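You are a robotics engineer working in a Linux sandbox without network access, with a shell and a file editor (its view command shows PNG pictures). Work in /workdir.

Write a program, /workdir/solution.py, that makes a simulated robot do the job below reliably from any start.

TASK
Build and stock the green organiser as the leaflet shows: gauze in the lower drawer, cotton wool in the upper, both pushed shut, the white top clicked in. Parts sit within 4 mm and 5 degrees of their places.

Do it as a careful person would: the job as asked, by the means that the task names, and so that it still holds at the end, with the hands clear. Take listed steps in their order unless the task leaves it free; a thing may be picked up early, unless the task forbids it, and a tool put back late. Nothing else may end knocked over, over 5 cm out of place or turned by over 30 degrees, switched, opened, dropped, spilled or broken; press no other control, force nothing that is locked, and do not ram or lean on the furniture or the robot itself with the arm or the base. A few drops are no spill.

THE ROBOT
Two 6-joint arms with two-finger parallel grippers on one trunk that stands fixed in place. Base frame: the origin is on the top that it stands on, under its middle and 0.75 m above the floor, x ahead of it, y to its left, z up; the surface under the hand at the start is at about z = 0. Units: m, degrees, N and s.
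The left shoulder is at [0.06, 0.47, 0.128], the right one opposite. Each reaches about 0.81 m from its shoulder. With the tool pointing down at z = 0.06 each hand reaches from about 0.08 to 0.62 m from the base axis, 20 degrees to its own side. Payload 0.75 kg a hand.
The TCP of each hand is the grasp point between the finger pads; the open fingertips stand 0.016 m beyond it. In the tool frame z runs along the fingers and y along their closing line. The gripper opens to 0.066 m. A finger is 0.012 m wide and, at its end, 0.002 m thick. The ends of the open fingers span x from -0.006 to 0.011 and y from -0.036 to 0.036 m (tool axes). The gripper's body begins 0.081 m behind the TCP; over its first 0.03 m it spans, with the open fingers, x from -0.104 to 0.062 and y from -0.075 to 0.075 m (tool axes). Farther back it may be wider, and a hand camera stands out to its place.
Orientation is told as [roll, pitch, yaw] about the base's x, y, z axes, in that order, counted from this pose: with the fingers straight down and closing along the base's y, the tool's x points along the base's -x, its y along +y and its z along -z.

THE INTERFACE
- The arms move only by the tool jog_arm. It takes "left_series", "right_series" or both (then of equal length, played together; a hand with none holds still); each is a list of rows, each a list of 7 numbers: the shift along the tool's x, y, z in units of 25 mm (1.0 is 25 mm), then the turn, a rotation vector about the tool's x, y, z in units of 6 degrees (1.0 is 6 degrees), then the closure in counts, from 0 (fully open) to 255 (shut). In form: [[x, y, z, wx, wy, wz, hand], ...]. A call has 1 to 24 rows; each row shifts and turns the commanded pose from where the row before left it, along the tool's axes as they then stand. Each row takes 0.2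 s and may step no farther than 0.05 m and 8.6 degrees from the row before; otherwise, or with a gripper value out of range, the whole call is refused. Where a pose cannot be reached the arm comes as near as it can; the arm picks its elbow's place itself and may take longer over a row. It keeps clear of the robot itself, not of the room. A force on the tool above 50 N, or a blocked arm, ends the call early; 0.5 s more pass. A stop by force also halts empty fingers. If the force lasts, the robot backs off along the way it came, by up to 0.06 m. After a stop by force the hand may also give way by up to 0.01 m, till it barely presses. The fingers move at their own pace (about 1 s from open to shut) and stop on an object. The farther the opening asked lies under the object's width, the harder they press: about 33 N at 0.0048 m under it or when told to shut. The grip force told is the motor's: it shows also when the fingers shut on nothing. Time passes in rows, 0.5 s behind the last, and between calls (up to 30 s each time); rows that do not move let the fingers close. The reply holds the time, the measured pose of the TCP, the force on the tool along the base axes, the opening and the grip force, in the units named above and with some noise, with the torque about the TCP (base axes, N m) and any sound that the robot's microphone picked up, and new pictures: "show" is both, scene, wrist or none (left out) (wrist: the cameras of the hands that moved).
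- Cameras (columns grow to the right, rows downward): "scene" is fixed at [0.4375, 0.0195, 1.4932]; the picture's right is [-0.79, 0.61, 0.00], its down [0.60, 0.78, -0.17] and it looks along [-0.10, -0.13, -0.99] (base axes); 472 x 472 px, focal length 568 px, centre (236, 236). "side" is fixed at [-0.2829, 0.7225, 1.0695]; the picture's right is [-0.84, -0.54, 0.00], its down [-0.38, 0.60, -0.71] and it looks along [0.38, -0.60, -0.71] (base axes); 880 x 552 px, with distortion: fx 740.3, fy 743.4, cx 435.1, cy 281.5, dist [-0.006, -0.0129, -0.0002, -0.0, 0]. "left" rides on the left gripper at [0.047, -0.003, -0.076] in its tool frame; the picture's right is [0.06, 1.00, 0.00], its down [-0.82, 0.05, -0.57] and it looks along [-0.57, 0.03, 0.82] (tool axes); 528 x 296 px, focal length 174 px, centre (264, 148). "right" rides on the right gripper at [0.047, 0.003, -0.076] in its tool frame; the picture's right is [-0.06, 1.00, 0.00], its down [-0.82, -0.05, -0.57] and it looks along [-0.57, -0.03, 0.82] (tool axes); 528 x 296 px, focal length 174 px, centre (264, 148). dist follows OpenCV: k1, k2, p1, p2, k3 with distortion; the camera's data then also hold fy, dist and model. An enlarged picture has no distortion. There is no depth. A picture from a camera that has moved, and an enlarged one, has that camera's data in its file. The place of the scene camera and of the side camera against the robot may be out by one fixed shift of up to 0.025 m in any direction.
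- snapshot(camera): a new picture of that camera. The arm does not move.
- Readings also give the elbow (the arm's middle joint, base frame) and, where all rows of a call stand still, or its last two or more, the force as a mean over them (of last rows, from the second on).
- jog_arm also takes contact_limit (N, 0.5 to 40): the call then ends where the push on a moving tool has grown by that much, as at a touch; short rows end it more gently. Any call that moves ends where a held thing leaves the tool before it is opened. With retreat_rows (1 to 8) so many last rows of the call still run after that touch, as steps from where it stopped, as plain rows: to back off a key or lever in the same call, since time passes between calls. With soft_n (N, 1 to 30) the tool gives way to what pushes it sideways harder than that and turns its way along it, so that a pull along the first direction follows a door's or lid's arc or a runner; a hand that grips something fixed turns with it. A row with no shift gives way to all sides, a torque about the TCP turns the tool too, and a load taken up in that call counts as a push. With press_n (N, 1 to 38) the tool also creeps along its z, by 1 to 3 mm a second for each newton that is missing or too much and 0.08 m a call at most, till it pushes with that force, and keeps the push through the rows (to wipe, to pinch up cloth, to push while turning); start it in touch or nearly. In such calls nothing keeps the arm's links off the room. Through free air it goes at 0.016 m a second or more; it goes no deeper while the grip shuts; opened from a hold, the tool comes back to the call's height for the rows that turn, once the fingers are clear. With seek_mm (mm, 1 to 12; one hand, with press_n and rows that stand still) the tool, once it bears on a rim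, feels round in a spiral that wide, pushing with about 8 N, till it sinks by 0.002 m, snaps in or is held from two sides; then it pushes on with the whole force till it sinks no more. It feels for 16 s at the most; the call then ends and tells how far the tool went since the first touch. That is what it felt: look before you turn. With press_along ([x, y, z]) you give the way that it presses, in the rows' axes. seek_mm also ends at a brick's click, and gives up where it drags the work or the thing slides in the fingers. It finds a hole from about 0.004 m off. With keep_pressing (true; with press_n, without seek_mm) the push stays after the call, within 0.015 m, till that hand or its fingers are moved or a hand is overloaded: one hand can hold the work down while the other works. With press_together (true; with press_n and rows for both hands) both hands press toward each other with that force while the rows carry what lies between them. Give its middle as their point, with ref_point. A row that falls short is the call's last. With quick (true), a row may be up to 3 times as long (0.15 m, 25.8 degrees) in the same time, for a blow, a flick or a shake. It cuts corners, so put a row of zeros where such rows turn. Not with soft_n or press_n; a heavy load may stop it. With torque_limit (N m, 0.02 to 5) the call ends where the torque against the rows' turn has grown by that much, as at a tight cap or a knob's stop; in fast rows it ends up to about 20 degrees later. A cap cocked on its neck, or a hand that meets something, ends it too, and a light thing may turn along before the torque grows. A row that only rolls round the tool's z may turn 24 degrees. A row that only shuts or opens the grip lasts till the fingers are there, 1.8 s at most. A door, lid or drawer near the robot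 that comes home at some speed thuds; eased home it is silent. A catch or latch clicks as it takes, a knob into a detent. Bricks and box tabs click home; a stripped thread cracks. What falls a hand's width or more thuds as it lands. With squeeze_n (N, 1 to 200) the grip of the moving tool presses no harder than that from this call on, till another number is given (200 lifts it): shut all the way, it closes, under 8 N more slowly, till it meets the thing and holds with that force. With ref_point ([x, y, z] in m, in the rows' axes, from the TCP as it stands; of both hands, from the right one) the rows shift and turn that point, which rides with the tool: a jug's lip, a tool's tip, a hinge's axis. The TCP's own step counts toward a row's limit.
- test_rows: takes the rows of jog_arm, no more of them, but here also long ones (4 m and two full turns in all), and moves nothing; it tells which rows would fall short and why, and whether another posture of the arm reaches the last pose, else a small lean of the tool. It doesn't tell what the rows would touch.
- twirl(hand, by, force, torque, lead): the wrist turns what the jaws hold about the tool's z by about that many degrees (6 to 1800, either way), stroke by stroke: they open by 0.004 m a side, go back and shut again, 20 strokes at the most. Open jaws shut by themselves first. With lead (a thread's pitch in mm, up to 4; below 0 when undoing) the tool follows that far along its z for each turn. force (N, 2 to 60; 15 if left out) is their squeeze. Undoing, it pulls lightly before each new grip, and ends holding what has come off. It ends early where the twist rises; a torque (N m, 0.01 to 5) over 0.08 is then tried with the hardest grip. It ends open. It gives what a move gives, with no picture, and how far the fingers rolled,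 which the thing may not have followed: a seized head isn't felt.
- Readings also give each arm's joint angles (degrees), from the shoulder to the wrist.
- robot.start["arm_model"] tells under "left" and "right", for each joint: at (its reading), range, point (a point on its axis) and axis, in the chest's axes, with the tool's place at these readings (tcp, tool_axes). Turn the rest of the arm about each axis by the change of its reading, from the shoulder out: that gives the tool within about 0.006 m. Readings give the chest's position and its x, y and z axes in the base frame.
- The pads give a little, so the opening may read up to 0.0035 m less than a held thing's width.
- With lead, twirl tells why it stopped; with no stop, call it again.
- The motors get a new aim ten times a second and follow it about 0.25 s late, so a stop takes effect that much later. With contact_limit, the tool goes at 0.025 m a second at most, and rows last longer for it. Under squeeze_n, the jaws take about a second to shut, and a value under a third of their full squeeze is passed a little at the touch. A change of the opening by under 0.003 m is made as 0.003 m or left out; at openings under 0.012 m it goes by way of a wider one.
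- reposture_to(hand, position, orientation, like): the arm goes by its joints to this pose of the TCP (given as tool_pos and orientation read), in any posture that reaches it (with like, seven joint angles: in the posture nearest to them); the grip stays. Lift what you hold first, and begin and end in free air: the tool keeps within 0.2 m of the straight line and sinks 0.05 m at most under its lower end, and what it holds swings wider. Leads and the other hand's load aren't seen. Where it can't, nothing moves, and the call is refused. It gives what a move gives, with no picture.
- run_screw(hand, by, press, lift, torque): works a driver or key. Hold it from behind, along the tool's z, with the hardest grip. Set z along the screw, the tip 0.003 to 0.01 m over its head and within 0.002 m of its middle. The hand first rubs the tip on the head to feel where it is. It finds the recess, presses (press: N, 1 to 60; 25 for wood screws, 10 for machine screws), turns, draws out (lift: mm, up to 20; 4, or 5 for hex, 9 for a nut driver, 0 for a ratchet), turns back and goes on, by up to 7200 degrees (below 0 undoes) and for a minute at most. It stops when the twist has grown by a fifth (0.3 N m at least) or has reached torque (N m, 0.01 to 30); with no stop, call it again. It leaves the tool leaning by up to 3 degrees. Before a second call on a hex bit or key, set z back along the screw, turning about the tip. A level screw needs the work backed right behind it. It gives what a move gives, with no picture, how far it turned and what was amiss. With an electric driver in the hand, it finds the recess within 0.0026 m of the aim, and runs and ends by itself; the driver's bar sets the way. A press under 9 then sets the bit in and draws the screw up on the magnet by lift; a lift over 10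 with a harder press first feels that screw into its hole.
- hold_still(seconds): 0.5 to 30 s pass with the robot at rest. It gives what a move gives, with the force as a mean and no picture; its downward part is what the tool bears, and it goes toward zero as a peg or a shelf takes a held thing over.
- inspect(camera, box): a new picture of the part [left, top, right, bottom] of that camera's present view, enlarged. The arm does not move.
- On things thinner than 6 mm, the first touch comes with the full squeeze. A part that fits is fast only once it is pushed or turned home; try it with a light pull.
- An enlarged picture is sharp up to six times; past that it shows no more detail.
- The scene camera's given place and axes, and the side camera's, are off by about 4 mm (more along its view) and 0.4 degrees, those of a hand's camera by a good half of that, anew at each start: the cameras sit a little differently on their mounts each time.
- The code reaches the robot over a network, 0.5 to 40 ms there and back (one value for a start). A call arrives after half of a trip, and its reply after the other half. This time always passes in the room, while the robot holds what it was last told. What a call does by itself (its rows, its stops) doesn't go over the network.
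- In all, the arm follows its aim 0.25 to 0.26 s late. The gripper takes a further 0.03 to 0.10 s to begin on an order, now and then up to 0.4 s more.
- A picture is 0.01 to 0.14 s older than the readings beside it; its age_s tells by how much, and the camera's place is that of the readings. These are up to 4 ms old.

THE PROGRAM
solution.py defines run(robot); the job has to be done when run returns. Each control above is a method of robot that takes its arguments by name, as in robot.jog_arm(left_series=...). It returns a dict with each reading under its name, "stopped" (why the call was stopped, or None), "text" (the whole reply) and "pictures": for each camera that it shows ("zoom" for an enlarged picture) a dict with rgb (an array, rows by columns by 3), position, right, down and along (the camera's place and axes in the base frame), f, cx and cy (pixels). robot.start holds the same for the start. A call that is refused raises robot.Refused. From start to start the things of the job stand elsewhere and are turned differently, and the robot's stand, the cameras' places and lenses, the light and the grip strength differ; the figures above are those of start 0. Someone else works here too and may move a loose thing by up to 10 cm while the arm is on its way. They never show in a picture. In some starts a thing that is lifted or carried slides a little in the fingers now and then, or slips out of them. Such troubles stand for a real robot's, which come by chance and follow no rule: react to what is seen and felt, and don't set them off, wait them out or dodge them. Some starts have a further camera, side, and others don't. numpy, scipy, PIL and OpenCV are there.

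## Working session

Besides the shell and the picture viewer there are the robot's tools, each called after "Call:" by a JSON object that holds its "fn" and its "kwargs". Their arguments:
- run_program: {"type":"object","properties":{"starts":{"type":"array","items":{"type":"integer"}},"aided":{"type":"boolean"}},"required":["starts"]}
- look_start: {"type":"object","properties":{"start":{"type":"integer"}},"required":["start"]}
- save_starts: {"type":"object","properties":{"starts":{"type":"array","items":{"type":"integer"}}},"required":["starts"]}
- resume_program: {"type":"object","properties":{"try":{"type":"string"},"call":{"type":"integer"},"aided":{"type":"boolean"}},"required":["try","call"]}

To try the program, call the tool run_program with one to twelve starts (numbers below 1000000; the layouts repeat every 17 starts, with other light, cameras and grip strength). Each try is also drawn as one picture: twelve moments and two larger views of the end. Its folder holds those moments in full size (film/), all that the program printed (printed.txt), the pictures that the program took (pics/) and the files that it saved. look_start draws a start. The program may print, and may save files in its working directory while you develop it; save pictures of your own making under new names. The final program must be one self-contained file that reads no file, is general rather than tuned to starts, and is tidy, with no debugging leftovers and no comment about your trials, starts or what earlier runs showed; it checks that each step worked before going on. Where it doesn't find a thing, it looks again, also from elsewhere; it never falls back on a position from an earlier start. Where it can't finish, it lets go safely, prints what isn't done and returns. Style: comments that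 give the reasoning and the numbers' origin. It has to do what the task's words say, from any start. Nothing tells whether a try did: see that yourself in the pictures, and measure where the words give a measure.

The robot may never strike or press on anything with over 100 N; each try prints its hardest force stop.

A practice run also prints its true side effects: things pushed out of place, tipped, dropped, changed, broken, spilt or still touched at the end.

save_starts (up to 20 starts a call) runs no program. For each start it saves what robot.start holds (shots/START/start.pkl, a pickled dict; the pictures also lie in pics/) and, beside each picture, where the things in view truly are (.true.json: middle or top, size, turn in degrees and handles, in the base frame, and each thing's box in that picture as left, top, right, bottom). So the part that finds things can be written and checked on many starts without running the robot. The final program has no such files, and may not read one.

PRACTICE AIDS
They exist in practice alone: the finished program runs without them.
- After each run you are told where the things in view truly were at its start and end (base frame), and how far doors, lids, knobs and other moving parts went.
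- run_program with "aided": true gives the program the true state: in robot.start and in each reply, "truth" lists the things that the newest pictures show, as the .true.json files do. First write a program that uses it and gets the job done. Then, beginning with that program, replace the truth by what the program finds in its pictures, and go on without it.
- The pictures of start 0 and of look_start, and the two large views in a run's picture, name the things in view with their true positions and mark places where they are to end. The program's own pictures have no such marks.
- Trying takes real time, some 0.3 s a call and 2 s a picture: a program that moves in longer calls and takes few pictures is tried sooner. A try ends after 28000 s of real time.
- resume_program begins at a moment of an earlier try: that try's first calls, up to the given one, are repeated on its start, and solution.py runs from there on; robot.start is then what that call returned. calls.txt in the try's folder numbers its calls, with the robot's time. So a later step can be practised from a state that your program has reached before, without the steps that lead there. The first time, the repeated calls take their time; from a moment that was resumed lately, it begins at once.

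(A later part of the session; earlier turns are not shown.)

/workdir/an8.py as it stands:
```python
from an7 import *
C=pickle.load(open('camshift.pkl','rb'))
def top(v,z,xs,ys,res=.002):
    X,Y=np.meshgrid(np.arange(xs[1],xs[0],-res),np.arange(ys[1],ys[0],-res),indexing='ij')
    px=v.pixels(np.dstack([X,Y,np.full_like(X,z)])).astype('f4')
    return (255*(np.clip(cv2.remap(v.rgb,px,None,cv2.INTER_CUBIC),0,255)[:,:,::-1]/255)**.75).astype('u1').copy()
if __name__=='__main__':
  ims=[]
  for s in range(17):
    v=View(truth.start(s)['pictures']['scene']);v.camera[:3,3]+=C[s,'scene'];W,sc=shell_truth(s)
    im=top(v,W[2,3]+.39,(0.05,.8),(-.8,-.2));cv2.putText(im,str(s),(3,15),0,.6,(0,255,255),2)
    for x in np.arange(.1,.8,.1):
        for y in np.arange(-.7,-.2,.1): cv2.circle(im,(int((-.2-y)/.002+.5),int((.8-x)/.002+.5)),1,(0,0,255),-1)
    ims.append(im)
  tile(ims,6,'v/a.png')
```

```bash
cd /workdir && cat src/c_models.py src/e_body.py
```

```text
# --------------------------------------------------------------------------------------
# The kit. Lengths are mm, measured from enlarged pictures and given for a shell 240 mm wide;
# the whole kit comes in one common scale, which is found from the shell.
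# Shell frame: x to the right as seen from the drawers' side, y to the back, z up from its foot.
# --------------------------------------------------------------------------------------

FLOOR, RIM = 2.2, 99.6
INSIDE_Y = 73.4                          # inner faces of the front and back walls
BAY_LEFT, BAY_RIGHT = -117.4, -31.3      # inner faces of the drawers' bay
BAY_X = (BAY_LEFT + BAY_RIGHT) / 2
RAIL, LEDGE = 46.0, 91.5                 # what the upper drawer and the top rest on
TRAY_LEFT, TRAY_RIGHT = -28.8, 117.4     # inner faces of the part that takes the dividers
TRAY_X = (TRAY_LEFT + TRAY_RIGHT) / 2
LOW_Y, TALL_Y = -23.0, 18.9              # grooves of the long dividers
THIRD = 24.35                            # grooves of the low short dividers, from the tray's middle
PLATE = 1.42                             # half a divider's thickness
DRAWER_X, DRAWER_Y, DRAWER_Z = 41.9, 74.7, 39.0
TOP_X, TOP_Y, TOP_Z = 42.3, 72.55, 16.4


def groove(x, y, facing, foot, height):
    """Two ribs with flared tops, standing out from a wall; facing 0 is toward +y."""
    section = ((1.7, foot), (4.15, foot), (4.15, height), (1.7, height - 4))
    return [apply(level(x, y, 0, facing * DEG), [(side * u, v, z) for u, z in section for v in (0, 3.6)])
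            for side in (-1, 1)]


def floor_holes():
    """The tray's floor has patches of oval holes, lying and standing by turns."""
    patches = [(k * 48.45, -48.75, 2, 2) for k in (-1, 0, 1)] + [(0, -2.05, 9, 1)] + [(k * 37.3, 47.45, 4, 1) for k in (-1, 1)]
    marks = []
    for x, y, columns, rows in patches:
        for i, j in itertools.product(range(2 * columns + 1), range(2 * rows + 1)):
            if (i + j) % 2 == 0:
                a, b, phase = (2.0, 3.15, 0) if j % 2 else (3.15, 2.0, math.pi / 2)
                for angle in phase + np.arange(6) * math.pi / 3:
                    c, s = math.cos(angle), math.sin(angle)
                    point = (TRAY_X + x + (i - columns) * 6.01 + a * c, y + (j - rows) * 6.71 + b * s, FLOOR)
                    marks.append([point, (-a * s, b * c, 0), (b * c, a * s, 0)])
    return marks


def make_shell():
    def corner(radius, k):   # the rounded front right corner
        return 108.5 + radius * math.sin(k * math.pi / 8), -64.5 - radius * math.cos(k * math.pi / 8)

    bay, front_height = (BAY_LEFT, BAY_RIGHT), 42.5
    solids = [prism([(-120, -76), (-120, 76), (120, 76)] + [corner(11.5, k) for k in range(5)], (0, FLOOR)),
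              box((-120, BAY_LEFT), (-76, INSIDE_Y), (FLOOR, RIM)),
              box((BAY_RIGHT, TRAY_LEFT), (-76, INSIDE_Y), (FLOOR, RIM)),
              box((-120, 120), (INSIDE_Y, 76), (FLOOR, RIM)),
              box(bay, (-76, -INSIDE_Y), (90.4, RIM)),
              box(bay, (-76, -68.6), (RAIL - 2, RAIL)),
              box((TRAY_LEFT, 108.5), (-76, -INSIDE_Y), (FLOOR, front_height))]
    solids += [prism([corner(r, j) for r in (8.9, 11.5) for j in (k, k + 1)], (FLOOR, front_height)) for k in range(4)]
    for xs in ((BAY_LEFT, BAY_LEFT + 6.5), (BAY_RIGHT - 6.5, BAY_RIGHT)):
        solids += [box(xs, (-INSIDE_Y, INSIDE_Y), (LEDGE - 2, LEDGE)), box(xs, (-68.6, INSIDE_Y), (RAIL - 2, RAIL))]
    ys = np.linspace(-64.5, INSIDE_Y, 7)   # the right wall sweeps up toward the back
    zs = np.polyval(np.polyfit([-64.5, -40, 0, 40, INSIDE_Y], [front_height, 49.9, 61.6, 79.3, RIM], 4), ys)
    solids += [[(x, ys[j], z) for x in (TRAY_RIGHT, 120) for j in (k, k + 1) for z in (FLOOR, zs[j])] for k in range(6)]
    for y, height in ((LOW_Y, 40), (TALL_Y, 60)):
        solids += groove(TRAY_LEFT, y, -90, FLOOR, height) + groove(TRAY_RIGHT, y, 90, FLOOR, height)
    solids += groove(TRAY_X, INSIDE_Y, 180, FLOOR, 56.7)
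    solids += groove(TRAY_X - THIRD, -INSIDE_Y, 0, FLOOR, 37.3) + groove(TRAY_X + THIRD, -INSIDE_Y, 0, FLOOR, 37.3)
    return Shape(solids, "green", floor_holes())


def divider_solids(length, height, grooves=()):
    """A plate along x on its tapered foot, with grooves on both faces."""
    half = length / 2
    solids = [np.vstack([box((-half, half), (-PLATE, PLATE), (6, height)), box((1 - half, half - 1), (-0.7, 0.7), (0,))])]
    for x in grooves:
        solids += groove(x, PLATE, 0, 6, height - 4) + groove(x, -PLATE, 180, 6, height - 4)
    return solids


def make_drawer():
    x, y, heights = DRAWER_X, DRAWER_Y, (1.8, DRAWER_Z)
    solids = [prism([(-x, -y), (x, -y), (x, y - 3.8), (x - 3.3, y), (3.3 - x, y), (-x, y - 3.8)], (0, 1.8)),
              box((-x, x), (-y, 1.9 - y), heights), box((3.3 - x, x - 3.3), (y - 1.9, y), heights),
              box((-9.5, 9.5), (-y - 12, -y), (14.7, 26.5))]
    for side in (-1, 1):
        solids += [box((side * x, side * (x - 1.9)), (1.9 - y, y - 3.8), heights),
                   prism([(side * (x - u), y - v) for u, v in ((0, 3.8), (1.9, 3.8), (3.3, 1.9), (3.3, 0))], heights)]
    return Shape(solids, "green")


def make_top():
    x, y, wall, heights = TOP_X, TOP_Y, 2.5, (3, TOP_Z)
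    solids = [np.vstack([box((-x, x), (-y, y), (3,)), box((1 - x, x - 1), (1 - y, y - 1), (0,))]),
              box((wall - x, x - wall), (-1.7, 1.7), heights)]
    for side in (-1, 1):
        solids += [box((-x, x), (side * y, side * (y - wall)), heights),
                   box((side * x, side * (x - wall)), (wall - y, y - wall), heights)]
    return Shape(solids, "white")


def make_bottle():
    def paint(x, y, z):
        return "white" if z > 94 else "brown" if z > 64 or z < 8 else "blue" if z > 54 or z < 16 else "any"

    return Shape([np.vstack([ring(17.2, 0), ring(17.2, 76), ring(14, 84), ring(8.5, 92)]),
                  np.vstack([ring(10.8, 92), ring(10.8, 110.2)])], paint, spacing=2.5)


def make_cotton():
    outline = [(sx * x, sy * y) for sx in (-1, 1) for sy in (-1, 1) for x, y in ((23, 42), (20.5, 49), (13, 52))]
    return Shape([prism(outline, (0, 23))], "white")


SHELL, DRAWER, TOP, BOTTLE, COTTON = make_shell(), make_drawer(), make_top(), make_bottle(), make_cotton()
GAUZE = Shape([box((-24.5, 24.5), (-52.75, 52.75), (0, 19.9))], lambda x, y, z: "blue" if z < 19.8 else "label")


@dataclass
class Divider:
    name: str
    length: float
    height: float
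    grooves: tuple
    racked: tuple        # its place on the board on which the dividers come
    seat: tuple          # x, y and turn (degrees) in the shell
    mouth: float         # height of the higher of the two grooves that take it

    def __post_init__(self):
        self.solids = divider_solids(self.length, self.height, self.grooves)
        self.shape = Shape(self.solids, "white", spacing=2)


FRONT_ROW, BACK_ROW = (LOW_Y - PLATE - INSIDE_Y) / 2, (TALL_Y + PLATE + INSIDE_Y) / 2
DIVIDERS = [Divider("tall long divider", 144.9, 65.6, (0,), (0, -4.8), (TRAY_X, TALL_Y, 0), 60),
            Divider("low long divider", 144.9, 43.6, (-THIRD, THIRD), (0, -59), (TRAY_X, LOW_Y, 0), 40),
            Divider("left short divider", 47.9, 40.1, (), (-68.7, -113.7), (TRAY_X - THIRD, FRONT_ROW, 90), 42),
            Divider("right short divider", 47.9, 40.1, (), (-1.5, -113.7), (TRAY_X + THIRD, FRONT_ROW, 90), 42),
            Divider("tall short divider", 52.2, 59.9, (), (66.5, -113.7), (TRAY_X, BACK_ROW, 90), 64)]
BOARD = 8.3              # thickness of the boards on which the parts are laid out
RACK = Shape([box((-106.9, 106.9), (-141, 141), (0, BOARD))]
             + [solid + (*d.racked, BOARD) for d in DIVIDERS for solid in d.solids],
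             lambda x, y, z: "white" if z > BOARD + 0.1 else "wood" if y < 20 else "any")


# --------------------------------------------------------------------------------------
# The robot's body. Joints: waist, shoulder, elbow, forearm roll, wrist pitch, wrist spin.
# --------------------------------------------------------------------------------------

def hinge(axis, angles, offset=(0, 0, 0)):
    """Poses shifted by `offset` and then turned about y or z by each of the angles."""
    i, j = {"y": (2, 0), "z": (0, 1)}[axis]
    T = np.tile(pose(offset), (*np.shape(angles), 1, 1))
    T[..., i, i] = T[..., j, j] = np.cos(angles)
    T[..., j, i] = np.sin(angles)
    T[..., i, j] = -T[..., j, i]
    return T


class Chain:
    """An arm's kinematics, with the lengths taken from the robot's own description.
    Its methods work on single poses and on arrays of them."""

    def __init__(self, model, chest):
        points = np.array(model["point"])
        self.shoulder = points[1] + chest
        upper = points[3] - points[1]
        ahead = np.cross(model["axis"][1], EZ)
        self.upper = norm(upper)
        self.crank = math.atan2(upper @ ahead, upper[2]) - model["at"][1] * DEG   # the upper arm is L-shaped
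        self.fore = norm(points[5] - points[3])
        self.hand = norm(model["tcp"] - points[5])

    def frames(self, q):
        """Poses of the upper arm, the forearm and the tool; z runs along each."""
        q = np.moveaxis(np.asarray(q, float), -1, 0)
        upper = hinge("z", q[0], self.shoulder) @ hinge("y", q[1])
        fore = upper @ hinge("y", q[2], self.upper * np.array([math.sin(self.crank), 0, math.cos(self.crank)]))
        tool = fore @ hinge("z", q[3], self.fore * EZ) @ hinge("y", q[4]) @ hinge("z", q[5], self.hand * EZ)
        return upper, fore, tool

    def tool(self, q):
        return self.frames(q)[2]

    def joints(self, T):
        """The elbow-up solution for a tool pose. Out of reach, the elbow comes out straight."""
        x, y, z = np.moveaxis(T[..., :3, 3] - self.hand * T[..., :3, 2] - self.shoulder, -1, 0)
        out = np.hypot(x, y)
        cosine = (out ** 2 + z ** 2 - self.upper ** 2 - self.fore ** 2) / (2 * self.upper * self.fore)
        bend = np.arccos(np.clip(cosine, -1, 1))
        lean = np.arctan2(out, z) - np.arctan2(self.fore * np.sin(bend), self.upper + self.fore * np.cos(bend))
        waist = np.arctan2(y, x)
        rest = np.swapaxes(hinge("z", waist) @ hinge("y", lean + bend), -1, -2) @ T
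        return np.stack([waist, lean - self.crank, bend + self.crank, np.arctan2(rest[..., 1, 2], rest[..., 0, 2]),
                         np.arccos(np.clip(rest[..., 2, 2], -1, 1)), np.arctan2(rest[..., 2, 1], -rest[..., 2, 0])], -1)
```

```bash
cd /workdir && cat src/d_vision.py; cat dev.py; cat exp_lib.py; cat truth.py
```

```text
# --------------------------------------------------------------------------------------
# Pictures, and fitting a shape's edges to them
# --------------------------------------------------------------------------------------

class View:
    """A picture with its camera. `camera` is the pose of (right, down, along) in the frame
    in which things are to be measured; `screens` are (solids, pose, scale) that hide things."""

    def __init__(self, picture, camera=None, screens=()):
        self.rgb = np.asarray(picture["rgb"], np.float32)
        self.f = float(picture["f"])
        self.centre = np.array([picture["cx"], picture["cy"]], float) - 0.5   # to pixel indices
        self.size = np.array(self.rgb.shape[1::-1])
        self.camera = given_camera(picture) if camera is None else camera
        self.screens = list(screens)
        self.smooth = cv2.GaussianBlur(self.rgb, (0, 0), 0.6)

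    def pixels(self, points):
        local = apply(inverse(self.camera), points)
        depth = local[..., 2:]
        return np.where(depth > 0.01, local[..., :2] / np.maximum(depth, 0.01) * self.f + self.centre, -1e4)

    def rays(self, pixels):
        flat = (np.asarray(pixels, float) - self.centre) / self.f
        return np.concatenate([flat, np.ones_like(flat[..., :1])], -1) @ self.camera[:3, :3].T

    def at_height(self, pixels, z):
        rays = self.rays(pixels)
        return self.camera[:3, 3] + rays * (z - self.camera[2, 3]) / rays[..., 2:]

    def shows(self, points, border=3):
        pixels = self.pixels(points)
        shown = ((pixels >= border) & (pixels < self.size - 1 - border)).all(-1)
        for solids, T, scale in self.screens:
            back = inverse(T)
            shown[shown] = ~solids.cut(apply(back, self.camera[:3, 3]) / scale, apply(back, points[shown]) / scale)
        return shown

    def edges(self, shape, T, scale):
        """The shape's edge points in view: their indices, pixels and normals in the picture."""
        index = shape.edges_seen(apply(inverse(T), self.camera[:3, 3]) / scale)
        index = index[self.shows(apply(T, shape.points[index] * scale))]
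        points = apply(T, shape.points[index] * scale)
        pixels = self.pixels(points)
        tangents = self.pixels(points + MM * shape.along[index] @ T[:3, :3].T) - pixels
        return index, pixels, unit(tangents)[:, ::-1] * (1, -1)


def given_camera(picture):
    u, _, vt = np.linalg.svd(np.array([picture["right"], picture["down"], picture["along"]], float).T)
    return pose(picture["position"], u @ vt)


def sample(image, pixels):
    """The image between its pixels, at an array of (column, row)."""
    flat = pixels.reshape(-1, 2).astype(np.float32)
    padded = np.resize(flat, (-(-len(flat) // 1000), 1000, 2))   # remap limits a map's sides
    values = cv2.remap(image, padded, None, cv2.INTER_LINEAR, borderMode=cv2.BORDER_REPLICATE)
    return values.reshape(-1, *image.shape[2:])[:len(flat)].reshape(*pixels.shape[:-1], *image.shape[2:])


def edge_offers(view, shape, T, scale, reach):
    """Across each visible edge point of the shape, the picture's strongest edges within `reach` px.

    Returns the points' indices, the edges' offsets (px) and merits (0 to 1), the points' weights,
    and how each point moves across its edge with the shape's shift, turn and relative growth.
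    """
    index, pixels, normals = view.edges(shape, T, scale)
    if len(index) < 3:
        return None
    offsets = np.arange(-reach - 1, reach + 1.01, 0.5)
    lengthwise = normals[:, None, None, ::-1] * (-1, 1) * np.array([-2, -1, 0, 1, 2])[:, None]
    spots = pixels[:, None, None] + normals[:, None, None] * offsets[:, None, None] + lengthwise
    profile = sample(view.smooth, spots).mean(2)
    slope = profile[:, 2:] - profile[:, :-2]
    shade = slope.mean(-1)
    strength = np.sqrt(shade ** 2 + 2 * ((slope - shade[..., None]) ** 2).sum(-1))
    before, here, after = strength[:, :-2], strength[:, 1:-1], strength[:, 2:]
    place = offsets[2:-2] + 0.25 * (after - before) / np.maximum(2 * here - before - after, 1e-6)
    contrast = here / (profile[:, 2:-2].mean(-1) + 20)
    merit = np.where((here >= before) & (here > after), contrast ** 2 / (contrast ** 2 + 0.03 ** 2), 0)
    merit *= np.sqrt(here / (here.max(1, keepdims=True) + 1e-6))

    local = shape.points[index] * scale
    points = apply(T, local)
    lighter = ((view.pixels(points + MM * shape.lighter[index] @ T[:3, :3].T) - pixels) * normals).sum(1)
    merit *= np.where(shade[:, 1:-1] * np.sign(lighter)[:, None] < -0.7 * here, 0.35, 1)
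    best = np.argsort(-merit, axis=1)[:, :4]

    eye_frame = apply(inverse(view.camera), points)
    pull = np.c_[normals, -(normals * eye_frame[:, :2]).sum(1) / eye_frame[:, 2]] * view.f / eye_frame[:, 2:]
    pull = pull @ view.camera[:3, :3].T @ T[:3, :3]
    motion = np.c_[pull, np.cross(local, pull), (local * pull).sum(1)]
    # Points that crowd together in the picture tell no more than a few would.
    apart = np.linalg.norm(view.pixels(points + 3 * MM * shape.along[index] @ T[:3, :3].T) - pixels, axis=1)
    weight = shape.weight[index] * np.minimum(apart / 4, 1)
    return index, np.take_along_axis(place, best, 1), np.take_along_axis(merit, best, 1), weight, motion


def doubt(shifts, turns, growth=1e-6, about=(0, 0, 0)):
    """Covariance of a pose and scale: shifts in mm, turns in degrees about a point of the shape."""
    spread = np.diag(np.r_[np.broadcast_to(shifts, 3) * MM, np.broadcast_to(turns, 3) * DEG, growth])
    spread[:3, 3:6] = np.cross(about, spread[3:6, 3:6]).T
    return spread @ spread.T


@dataclass
class Fit:
    pose: np.ndarray
    scale: float
    match: float = 0.0            # share of the expected edges that the pictures show
    support: float = 0.0          # weighted number of edge points found
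    covariance: np.ndarray = None


def fit_edges(views, shape, guess, scale, covariance, reach=6, start=None, seeds=24):
    """Refines a pose, believed to be `guess` with that covariance, till the edges meet the pictures'.

    Thin walls give double edges and so false minima; several seeds are annealed side by side.
    """
    fit = Fit(guess if start is None else start, scale, covariance=covariance)
    random = np.random.default_rng(0)
    # Neighbouring points err alike, so their pull is reckoned as that of points 1.5 px in doubt.
    stiffness = np.linalg.inv(covariance) * 1.5 ** 2
    for span, count in ((reach, seeds), (max(3, reach / 2), seeds // 2 + 1), (2, 1)):
        found = [o for o in (edge_offers(v, shape, fit.pose, fit.scale, span) for v in views) if o]
        if not found:
            return Fit(guess, scale, covariance=covariance)
        _, place, merit, weight, motion = (np.concatenate(column) for column in zip(*found))
        drift = np.r_[numbers(inverse(guess) @ fit.pose), fit.scale / scale - 1]
        seed_spread = np.linalg.inv((motion.T * weight) @ motion / weight.sum() * 16 / span ** 2 + stiffness / 2)
        steps = random.standard_normal((count, 7)) @ np.linalg.cholesky((seed_spread + seed_spread.T) / 2).T
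        steps[0] = 0
        for blur in np.geomspace(span / 2.5, 0.6, 8):
            miss = place - (steps @ motion.T)[..., None]
            share = merit * np.exp(-0.5 * np.minimum((miss / blur) ** 2, 60))
            met = share.max(-1) @ weight
            share *= (weight / (share.sum(-1) + 0.15))[..., None]
            normal = (motion.T * share.sum(-1)[:, None]) @ motion + stiffness
            pull = (share * miss).sum(-1) @ motion - (drift + steps) @ stiffness
            steps += np.linalg.solve(normal, pull[..., None])[..., 0]
        best = np.argmax(met - 0.3 * np.einsum("si,ij,sj->s", drift + steps, stiffness, drift + steps))
        fit = Fit(fit.pose @ small(steps[best]), fit.scale * (1 + steps[best, 6]), met[best] / weight.sum(),
                  met[best], np.linalg.inv(normal[best]) * 1.5 ** 2)
    return fit


def edge_maps(view, blur):
    """How near each pixel lies to an edge of each of eight directions, less the clutter there."""
    log = np.log(view.smooth + 20)   # makes edges equally strong in dim and in bright light
    dx, dy = (cv2.Sobel(log, cv2.CV_32F, *order, scale=1 / 8) for order in ((1, 0), (0, 1)))
    xx, yy, xy = ((a * b).mean(-1) for a, b in ((dx, dx), (dy, dy), (dx, dy)))
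    angle = 0.5 * np.arctan2(2 * xy, xx - yy)
    merit = (xx + yy) / (xx + yy + 0.04 ** 2)
    maps = np.dstack([cv2.GaussianBlur(merit * np.cos(angle - k * math.pi / 8) ** 16, (0, 0), blur) for k in range(8)])
    return (maps - 0.7 * maps.mean(-1, keepdims=True)) * max(blur, 1)


def direction_of(normals):
    return np.round(np.arctan2(normals[..., 1], normals[..., 0]) * 8 / math.pi).astype(int) % 8


def search_edges(view, shape, guess, scale, reach, rolls, depths, keep=4):
    """Poses near the guess that are worth refining: the shape's outline is slid over the picture
    by up to `reach` px, at several turns about the vertical (degrees) and relative distances."""
    maps = edge_maps(view, 1.6)
    pad = int(reach) + 60
    maps = np.pad(maps, ((pad, pad), (pad, pad), (0, 0)))
    steps = np.arange(-int(reach), int(reach) + 1, 2)
    slides = ((steps[:, None] * maps.shape[1] + steps) * 8).ravel()
    index, _, _ = view.edges(shape, guess, scale)
    index = index[shape.weight[index] > 0.5]
    if len(index) < 8:
        return []
    index = index[np.linspace(0, len(index) - 1, min(len(index), 400)).astype(int)]
    middle = apply(guess, shape.points[index].mean(0) * scale)
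    eye = view.camera[:3, 3]
    found = []
    for roll in rolls:
        for depth in depths:
            T = pose(eye + (middle - eye) * depth, rot(EZ * roll * DEG)) @ pose(-middle) @ guess
            points = apply(T, shape.points[index] * scale)
            pixels = view.pixels(points)
            tangents = view.pixels(points + MM * shape.along[index] @ T[:3, :3].T) - pixels
            columns, rows = (np.clip(pixels.round(), -59, view.size + 58).astype(int) + pad).T
            cells = (rows * maps.shape[1] + columns) * 8 + direction_of(tangents[:, ::-1] * (1, -1))
            score = maps.ravel()[slides[:, None] + cells].mean(1).reshape(len(steps), -1)
            peaks = np.argwhere((score == ndimage.maximum_filter(score, 3)) & (score >= 0.85 * score.max()))
            found += [(score[r, c], T, np.array([steps[c], steps[r]])) for r, c in peaks]
    chosen = []
    for _, T, slide in sorted(found, key=lambda item: -item[0]):
        if len(chosen) < keep and all(norm(slide - other) > 4 for _, other in chosen):
            chosen.append((T, slide))
    poses = []
    for T, slide in chosen:
        old, new = unit(view.rays([view.pixels(middle), view.pixels(middle) + slide]))
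        poses.append(pose(eye, rot(np.cross(old, new))) @ pose(-eye) @ T)
    return poses
import pickle,sys,time,glob,json,os
for f in sorted(glob.glob('/workdir/src/[a-z]_*.py')): exec(compile(open(f).read(),f,'exec'))
np.set_printoptions(precision=2,suppress=True,linewidth=200)
U6=np.array([1e3,1e3,1e3,1/DEG,1/DEG,1/DEG])
def draw(view,items,S=2,G=0.7,r=5):
    im=(255*(np.clip(view.rgb[:,:,::-1],0,255)/255)**G).astype('u1');im=cv2.resize(im,None,fx=S,fy=S,interpolation=cv2.INTER_CUBIC)
    for k,(shape,T,s) in enumerate(items):
        i,px,n=view.edges(shape,T,s)
        for p in px: cv2.circle(im,tuple(np.round(((p+.5)*S-.5)*8).astype(int)),r,[(0,0,255),(255,0,255),(0,200,255),(255,80,0)][k%4],-1,cv2.LINE_AA,3)
    return im
def tile(ims,cols,out):
    h=max(i.shape[0] for i in ims);w=max(i.shape[1] for i in ims);M=np.zeros((-(-len(ims)//cols)*h,cols*w,3),'u1')
    for k,i in enumerate(ims): M[k//cols*h:k//cols*h+i.shape[0],k%cols*w:k%cols*w+i.shape[1]]=i
    cv2.imwrite(out,M)
def read_pose(r,n):
    a,b,c=np.radians(r[n+'_orientation']);return pose(r[n+'_tool_pos'],rot(EZ*c)@rot(EY*b)@rot(EX*a))@DOWN
import pickle, time
JOINTS=[0,1,3,4,5,6]
class Kin:
    def __init__(s,m):
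        s.q0=np.radians(m['at'])[JOINTS];s.P=np.array(m['point'])[JOINTS]+[0,0,0.128];s.A=unit(np.array(m['axis'])[JOINTS])
        U,_,V=np.linalg.svd(np.array(m['tool_axes']).T);s.T0=pose(np.array(m['tcp'])+[0,0,0.128],U@V)
    def fk(s,q):
        T=np.eye(4);A=[];P=[]
        for i in range(6):
            A.append(T[:3,:3]@s.A[i]);P.append(apply(T,s.P[i]))
            R=rot(s.A[i]*(q[i]-s.q0[i]));T=T@pose(s.P[i]-R@s.P[i],R)
        T=T@s.T0;A=np.array(A);P=np.array(P)
        return T,np.vstack([np.cross(A,T[:3,3]-P).T,A.T])
    def ik(s,G,q):
        q=q.copy()
        for i in range(60):
            T,J=s.fk(q);e=np.r_[G[:3,3]-T[:3,3],rotvec(G[:3,:3]@T[:3,:3].T)]
            d=np.linalg.solve(J.T@J+1e-6*np.eye(6),J.T@e);q+=d*min(1,0.3/(np.abs(d).max()+1e-12))
            if np.abs(e).max()<1e-7:break
        return q
LOG=[]
class A:
    def __init__(s,robot,n):
        s.robot=robot;s.n=n;s.k=Kin(robot.start['arm_model'][n]);s.r=robot.start;s.cmd=s.read();s.g=0
    def read(s):
        r,p,y=np.radians(s.r[s.n+'_orientation'])
        return pose(s.r[s.n+'_tool_pos'],rot(EZ*y)@rot(EY*p)@rot(EX*r))@DOWN
    def go(s,G,step=0.03,ang=7,**k):
        d,a=gap(s.cmd,G);n=max(1,int(np.ceil(max(d/step,a/DEG/ang))))
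        P=[between(s.cmd,G,(i+1)/n) for i in range(n)]
        for i in range(0,n,24):
            rows=[]
            for T in P[i:i+24]:
                v=numbers(inverse(s.cmd)@T);rows.append([*map(float,v[:3]/0.025),*map(float,v[3:]/DEG/6),s.g]);s.cmd=T
            s.r=s.robot.jog_arm(**{s.n+'_series':rows},**k)
            LOG.append(dict(kind='move',arm=s.n,cmd=s.cmd.copy(),r={a:b for a,b in s.r.items() if a!='text'}))
            if s.r['stopped']: print('STOP',s.r['stopped']);s.cmd=s.read();break
        return s.r
    def look(s,name,zoom=(),cam=None):
        cam=cam or s.n
        r=s.robot.snapshot(camera=cam);ps=[r['pictures'][cam]]
        for b in zoom: ps.append(s.robot.inspect(camera=cam,box=list(b))['pictures']['zoom'])
        LOG.append(dict(kind='look',name=name,arm=s.n,cam=cam,cmd=s.cmd.copy(),pics=ps,r={a:b for a,b in s.r.items() if a not in('text','pictures')},truth=r.get('truth')))
        for i,p in enumerate(ps): cv2.imwrite(f'{name}_{i}.png',p['rgb'][:,:,::-1])
def proj(p,X):
    d=np.asarray(X)-p['position'];z=d@p['along']
    return np.array([p['cx']+p['f']*(d@p['right'])/z,p['cy']+p['f']*(d@p['down'])/z]),z
def fixed(robot,cam,X,size,name,arm=None):
    p=robot.start['pictures'][cam]
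    uv,d=proj(p,X);h=size/2*p['f']/d
    H,W=p['rgb'].shape[:2];uv=np.clip(uv,h,[W-h,H-h])
    r=robot.inspect(camera=cam,box=[int(uv[0]-h),int(uv[1]-h),int(uv[0]+h),int(uv[1]+h)])
    p=r['pictures']['zoom'];cv2.imwrite(name+'.png',p['rgb'][:,:,::-1])
    LOG.append(dict(kind='look',name=name,cam=cam,pics=[p],truth=r.get('truth'),r=arm and {a:b for a,b in arm.r.items() if a not in('text','pictures')}))
def P(x,y,z,yaw=0,pitch=0,roll=0):
    return pose((x,y,z),rot(EZ*yaw*DEG)@rot(EY*pitch*DEG)@rot(EX*roll*DEG))@DOWN
def done():
    pickle.dump(LOG,open('log.pkl','wb'));print('\n'*3000)

def run(robot):
    try: main(robot)
    except Exception:
        import traceback;traceback.print_exc()
    done()
import json,glob,pickle
def things(s):
    seen={}
    for f in glob.glob(f'/workdir/shots/{s}/pics/*.true.json'):
        for t in json.load(open(f))['things']:
            seen[(t['name'],tuple(t['centre']))]=t
    return [t for k,t in sorted(seen.items())]
def start(s): return pickle.load(open(f'/workdir/shots/{s}/start.pkl','rb'))
```

```bash
cd /workdir; cat pm.py; cat an7.py | head -40; cat an9.py | head -50; cat e.py; ls runs
```

```text
from dev import *
SP=dict(w=2.4,px0=-31.6,px1=-29.2,fl=2.4,barz=90.5,ledz=90,ledb=87.6,ledw=6,railz=45.5,railb=43.1,railw=6,midy=-68,fz=43,R=11,
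  y1=-22.8,y2=18.7,h1=39,h2=58.5,hb=56,hf=36.5,xc=44.2,xd=24.4,gi=2.,go=4.1,gd=3.6,gs=3.5,z1=50,z2=63,z3=80,hz=2.,ha=3.4,hb2=2.,hy0=-48.5,hy1=-1.8,hy2=47.8,hdy=6.7,hdx=6.02,hx0=48.4,hx2=37.3,D=76,H=100)
def groove(p,x,y,face,height,z0):
    out=[]
    for s in(-1,1):
        pts=[(s*a,d,z) for a,z in((p['gi'],z0),(p['go'],z0),(p['go'],height),(p['gi'],height-p['gs'])) for d in(0,p['gd'])]
        out.append(apply(level(x,y,0,face*DEG),pts))
    return out
def shell(p):
    w,D,H,fl=p['w'],p['D'],p['H'],p['fl'];L=-120+w;a,b=p['px0'],p['px1'];R=p['R']
    arc=lambda r,k:(120-R+r*math.sin(k*math.pi/8),-D+R-r*math.cos(k*math.pi/8))
    S=[prism([(-120,-D),(-120,D),(120,D)]+[arc(R,k) for k in range(5)],(0,fl)),
       box((-120,L),(-D,D-w),(fl,H)),box((a,b),(-D,D-w),(fl,H)),box((-120,120),(D-w,D),(fl,H)),
       box((L,a),(-D,-D+w),(p['barz'],H)),box((L,a),(-D,p['midy']),(p['railz']-2.4,p['railz'])),box((b,120-R),(-D,-D+w),(fl,p['fz']))]
    for k in range(4): S.append(prism([arc(r,j) for r in(R-w,R) for j in(k,k+1)],(fl,p['fz'])))
    for x,s in((L,1),(a,-1)):
        S+=[box((x,x+s*p['ledw']),(-D+w,D-w),(p['ledz']-2.4,p['ledz'])),box((x,x+s*p['railw']),(p['midy'],D-w),(p['railz']-2.4,p['railz']))]
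    ys=np.linspace(-D+R,D-w,9);zs=np.polyval(np.polyfit([-D+R,-40,0,40,D-w],[p['fz'],p['z1'],p['z2'],p['z3'],H],4),ys)
    for k in range(8): S.append([(x,ys[j],z) for x in(120-w,120) for j in(k,k+1) for z in(fl,zs[j])])
    for y,h in((p['y1'],p['h1']),(p['y2'],p['h2'])): S+=groove(p,b,y,-90,h,fl)+groove(p,120-w,y,90,h,fl)
    S+=groove(p,p['xc'],D-w,180,p['hb'],fl)
    for s in(-1,1): S+=groove(p,p['xc']+s*p['xd'],-D+w,0,p['hf'],fl)
    M=[]
    for x,y,nx,ny in[(k*p['hx0'],p['hy0'],2,2) for k in(-1,0,1)]+[(0,p['hy1'],9,1)]+[(k*p['hx2'],p['hy2'],4,1) for k in(-1,1)]:
        for i in range(-nx,nx+1):
            for j in range(-ny,ny+1):
                if (i+nx+j+ny)%2==0:
                    ra,rb=(p['ha'],p['hb2']) if (j+ny)%2==0 else (p['hb2'],p['ha'])
                    for t in np.arange(6)*math.pi/3+(math.pi/2 if ra>rb else 0):
                        c,s=math.cos(t),math.sin(t)
                        M.append([(p['xc']+x+i*p['hdx']+ra*c,y+j*p['hdy']+rb*s,fl),(-ra*s,rb*c,0),(rb*c,ra*s,0)])
    return S,M
def fitparams(build,P,data,fixed=(),rounds=4,prior=2.0,spacing=3,cov=None):
    """data: list of [views,T,scale]"""
    P=dict(P);P0=dict(P);names=[k for k in P if k not in fixed]
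    for it in range(rounds):
        S,M=build(P);sh=Shape(S,'x',M,spacing)
        def pts(P):
            S,M=build(P);C=np.vstack(S)*MM
            return np.vstack([C[sh.ends[:,0]]*(1-sh.parts[:,None])+C[sh.ends[:,1]]*sh.parts[:,None],np.reshape(M,(-1,3,3))[:,0]*MM])
        dP=np.stack([(pts({**P,k:P[k]+.01})-pts(P))/.01 for k in names],-1)
        blocks=[]
        for d in data:
            f=fit_edges(d[0],sh,d[1],d[2],doubt(10,3) if cov is None else cov,3);d[1]=f.pose;d[3:]=[f.match]
            o=[x for x in (edge_offers(v,sh,d[1],d[2],6) for v in d[0]) if x];i,pl,me,w,mo=[np.concatenate(c) for c in zip(*o)]
            blocks.append((pl,me,w,mo[:,:6],np.einsum('nj,njk->nk',mo[:,:3],dP[i])*d[2]))
        n=len(names);N=n+6*len(data);J=[]
        for k,b in enumerate(blocks):
            j=np.zeros((len(b[0]),N));j[:,:n]=b[4];j[:,n+6*k:n+6*k+6]=b[3];J.append(j)
        J=np.vstack(J);pl,me,w=[np.concatenate([b[i] for b in blocks]) for i in range(3)]
        x=np.zeros(N);K=np.diag(np.r_[np.full(n,1/prior**2),np.tile([1e4]*3+[1e3]*3,len(data))]);x0=np.r_[[P[k]-P0[k] for k in names],np.zeros(N-n)]
        for blur in np.geomspace(2.0 if it<2 else 1.0,.6,10):
            miss=pl-(J@x)[:,None];s=me*np.exp(-.5*np.minimum((miss/blur)**2,60));s*=(w/(s.sum(1)+.15))[:,None]
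            A=(J.T*s.sum(1))@J+K;x+=np.linalg.solve(A,J.T@(s*miss).sum(1)-K@(x+x0))
        for k,v in zip(names,x): P[k]+=v
        for k,d in enumerate(data): d[1]=d[1]@small(x[n+6*k:n+6*k+6])
    sd=np.sqrt(np.diag(np.linalg.inv(A)))
    print(' '.join(f'{k}={P[k]:.2f}({e:.2f})' for k,e in zip(names,sd)));print('match',np.array([d[3] for d in data]))
    S,M=build(P);return P,Shape(S,'x',M,spacing)
def fingers(width):
    S=[]
    for s in(-1,1):
        S.append([(x*MM,s*(width/2+y*MM),z*MM) for z,xs,ys in((18,(-8,13),(-2,5)),(-35,(-25,30),(-2,22)),(-70,(-40,30),(-2,22))) for x in xs for y in ys])
    return Solids(S)
def views(l):
    V=[View(p) for p in l['pics']]
    if l['cam'] in('left','right'):
        r=l['r'];n=l['cam'];a,b,c=np.radians(r[n+'_orientation'])
        T=pose(r[n+'_tool_pos'],rot(EZ*c)@rot(EY*b)@rot(EX*a))@DOWN
        for v in V: v.screens=[(fingers(r[n+'_gripper_width']),T,1)]
    return V
def locate(V,sh,T,s,reach=40):
    c=search_edges(V[0],sh,T,s,reach,(-4,0,4),(.92,.96,1,1.04,1.08))
    fs=[fit_edges(V[:1],sh,T,s,doubt(20,5 if V[0].f<500 else .5),5,start=x) for x in c]
    if not fs: return Fit(T,s)
    f=max(fs,key=lambda f:f.support)
    return fit_edges(V,sh,T,s,doubt(20,5 if V[0].f<500 else .5),4,start=f.pose)
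if __name__=='__main__':
    LOG={l['name']:l for l in pickle.load(open('runs/008_start1/log.pkl','rb')) if l['kind']=='look'}
    t=time.time();S,M=shell(SP);sh=Shape(S,'green',M);print(len(sh.points),len(sh.planes),time.time()-t)
    W=level(.387,-.067,-.0015,-89*DEG);data=[]
    for n in ['s0','s1','s2','s3','s4','s7','s8','scene_s','side_s']:
        V=views(LOG[n])
        if '_' in n: V+=views(LOG[n+'l'])+views(LOG[n+'r'])
        t=time.time();f=locate(V,sh,W,1.016,60);x=numbers(inverse(W)@f.pose)
        print(n,round(f.match,2),round(f.support),x[:3]*1000,x[3:]/DEG,round(time.time()-t,1));data.append([V,f.pose,1.016])
    P,sh=fitparams(shell,SP,data,fixed=('hz','ledb','railb'))
    pickle.dump((P,[d[1] for d in data]),open('shellfit.pkl','wb'))
    tile([draw(data[i][0][j],[(sh,data[i][1],1.016)],S) for i,j,S in((1,1,1.65),(4,1,1.65),(8,1,1),(8,2,1))],2,'v/a.png')
from pm import *
import truth
def shell_truth(s):
    t=[t for t in truth.things(s%17) if 'shell' in t['name']][0]
    return level(*t['centre'][:2],t['foot_top_z'][0],t['yaw']*DEG),t['size'][0]/.24
if __name__=='__main__':
    C={}
    for s in range(34):
        st=truth.start(s);W,sc=shell_truth(s)
        for c in('scene','side'):
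            v=View(st['pictures'][c]);cand=search_edges(v,SHELL,W,sc,16,(0,),(1,))
            f=max([fit_edges([v],SHELL,W,sc,doubt((20,20,10),.3),4,start=x) for x in cand],key=lambda f:f.support)
            d=W[:3,3]-f.pose[:3,3];C[s,c]=d;print(s,c,round(f.match,2),d*1000,end='   ')
        print()
    pickle.dump(C,open('camshift.pkl','wb'))
from an8 import *
def room(s):
    t=[t for t in truth.things(s%17) if t['name']=='binder clip'][0];W,sc=shell_truth(s)
    return level(*t['centre'][:2],W[2,3],(t['yaw']+12)*DEG)@shift(-.083,.045,0)
if __name__=='__main__':
  ims=[]
  for s in range(17):
    v=View(truth.start(s)['pictures']['scene']);v.camera[:3,3]+=C[s,'scene'];v.camera=inverse(room(s))@v.camera;print(s,room(s)[:3,3]*1000,round(yaw_of(room(s))/DEG),numbers(inverse(room(s))@shell_truth(s)[0])*[1e3,1e3,1e3,57.3,57.3,57.3])
    im=top(v,0,(-.25,.7),(-.25,1.1),.003);cv2.putText(im,str(s),(3,15),0,.6,(0,255,255),2)
    for x in np.arange(-.2,.7,.1):
        for y in np.arange(-.2,1.1,.1): cv2.circle(im,(int((1.1-y)/.003+.5),int((.7-x)/.003+.5)),1,(0,0,255),-1)
    ims.append(im)
  tile(ims[:16],4,'v/a.png')
def main(robot):
    R=A(robot,'right');L=A(robot,'left');rng=np.random.default_rng(1)
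    R.go(P(.28,-.2,.22,30,0))
    for i in range(26):
        yaw=rng.uniform(-40,130);T=P(0,0,0,40,rng.uniform(-30,10),rng.uniform(-20,20))@turn(EZ,(40-yaw)*DEG)
        d=rng.uniform(.13,.19);T[:3,3]=np.array([.37,-.11,0.02])-apply(T,[-0.0,rng.uniform(-.04,.04),d]);T[2,3]=max(T[2,3],.15)
        R.go(T);R.look(f'c{i:02d}')
    T=P(.38,-.12,.15,90,0);R.go(T);R.look('f00')
    k=1
    for ax in range(3):
        for s in (1,1,-1,-1,-1,-1,1,1):
            T=T@pose(np.eye(3)[ax]*s*.003);R.go(T);R.look(f'f{k:02d}');k+=1
    for s in (1,1,-1,-1,-1,-1,1,1):
        T=T@turn(EZ,s*1.5*DEG);R.go(T);R.look(f'f{k:02d}');k+=1
    for g in (60,120,180,220,240,255):
        R.g=g;R.go(T);R.look(f'g{g:03d}');print(g,R.r['right_gripper_width'],R.r['right_grip_force'],R.r['time'])
002_start10
003_start2
004_start1
004_start3
006_start1
007_start1
008_start1
009_start1
009_start18
```

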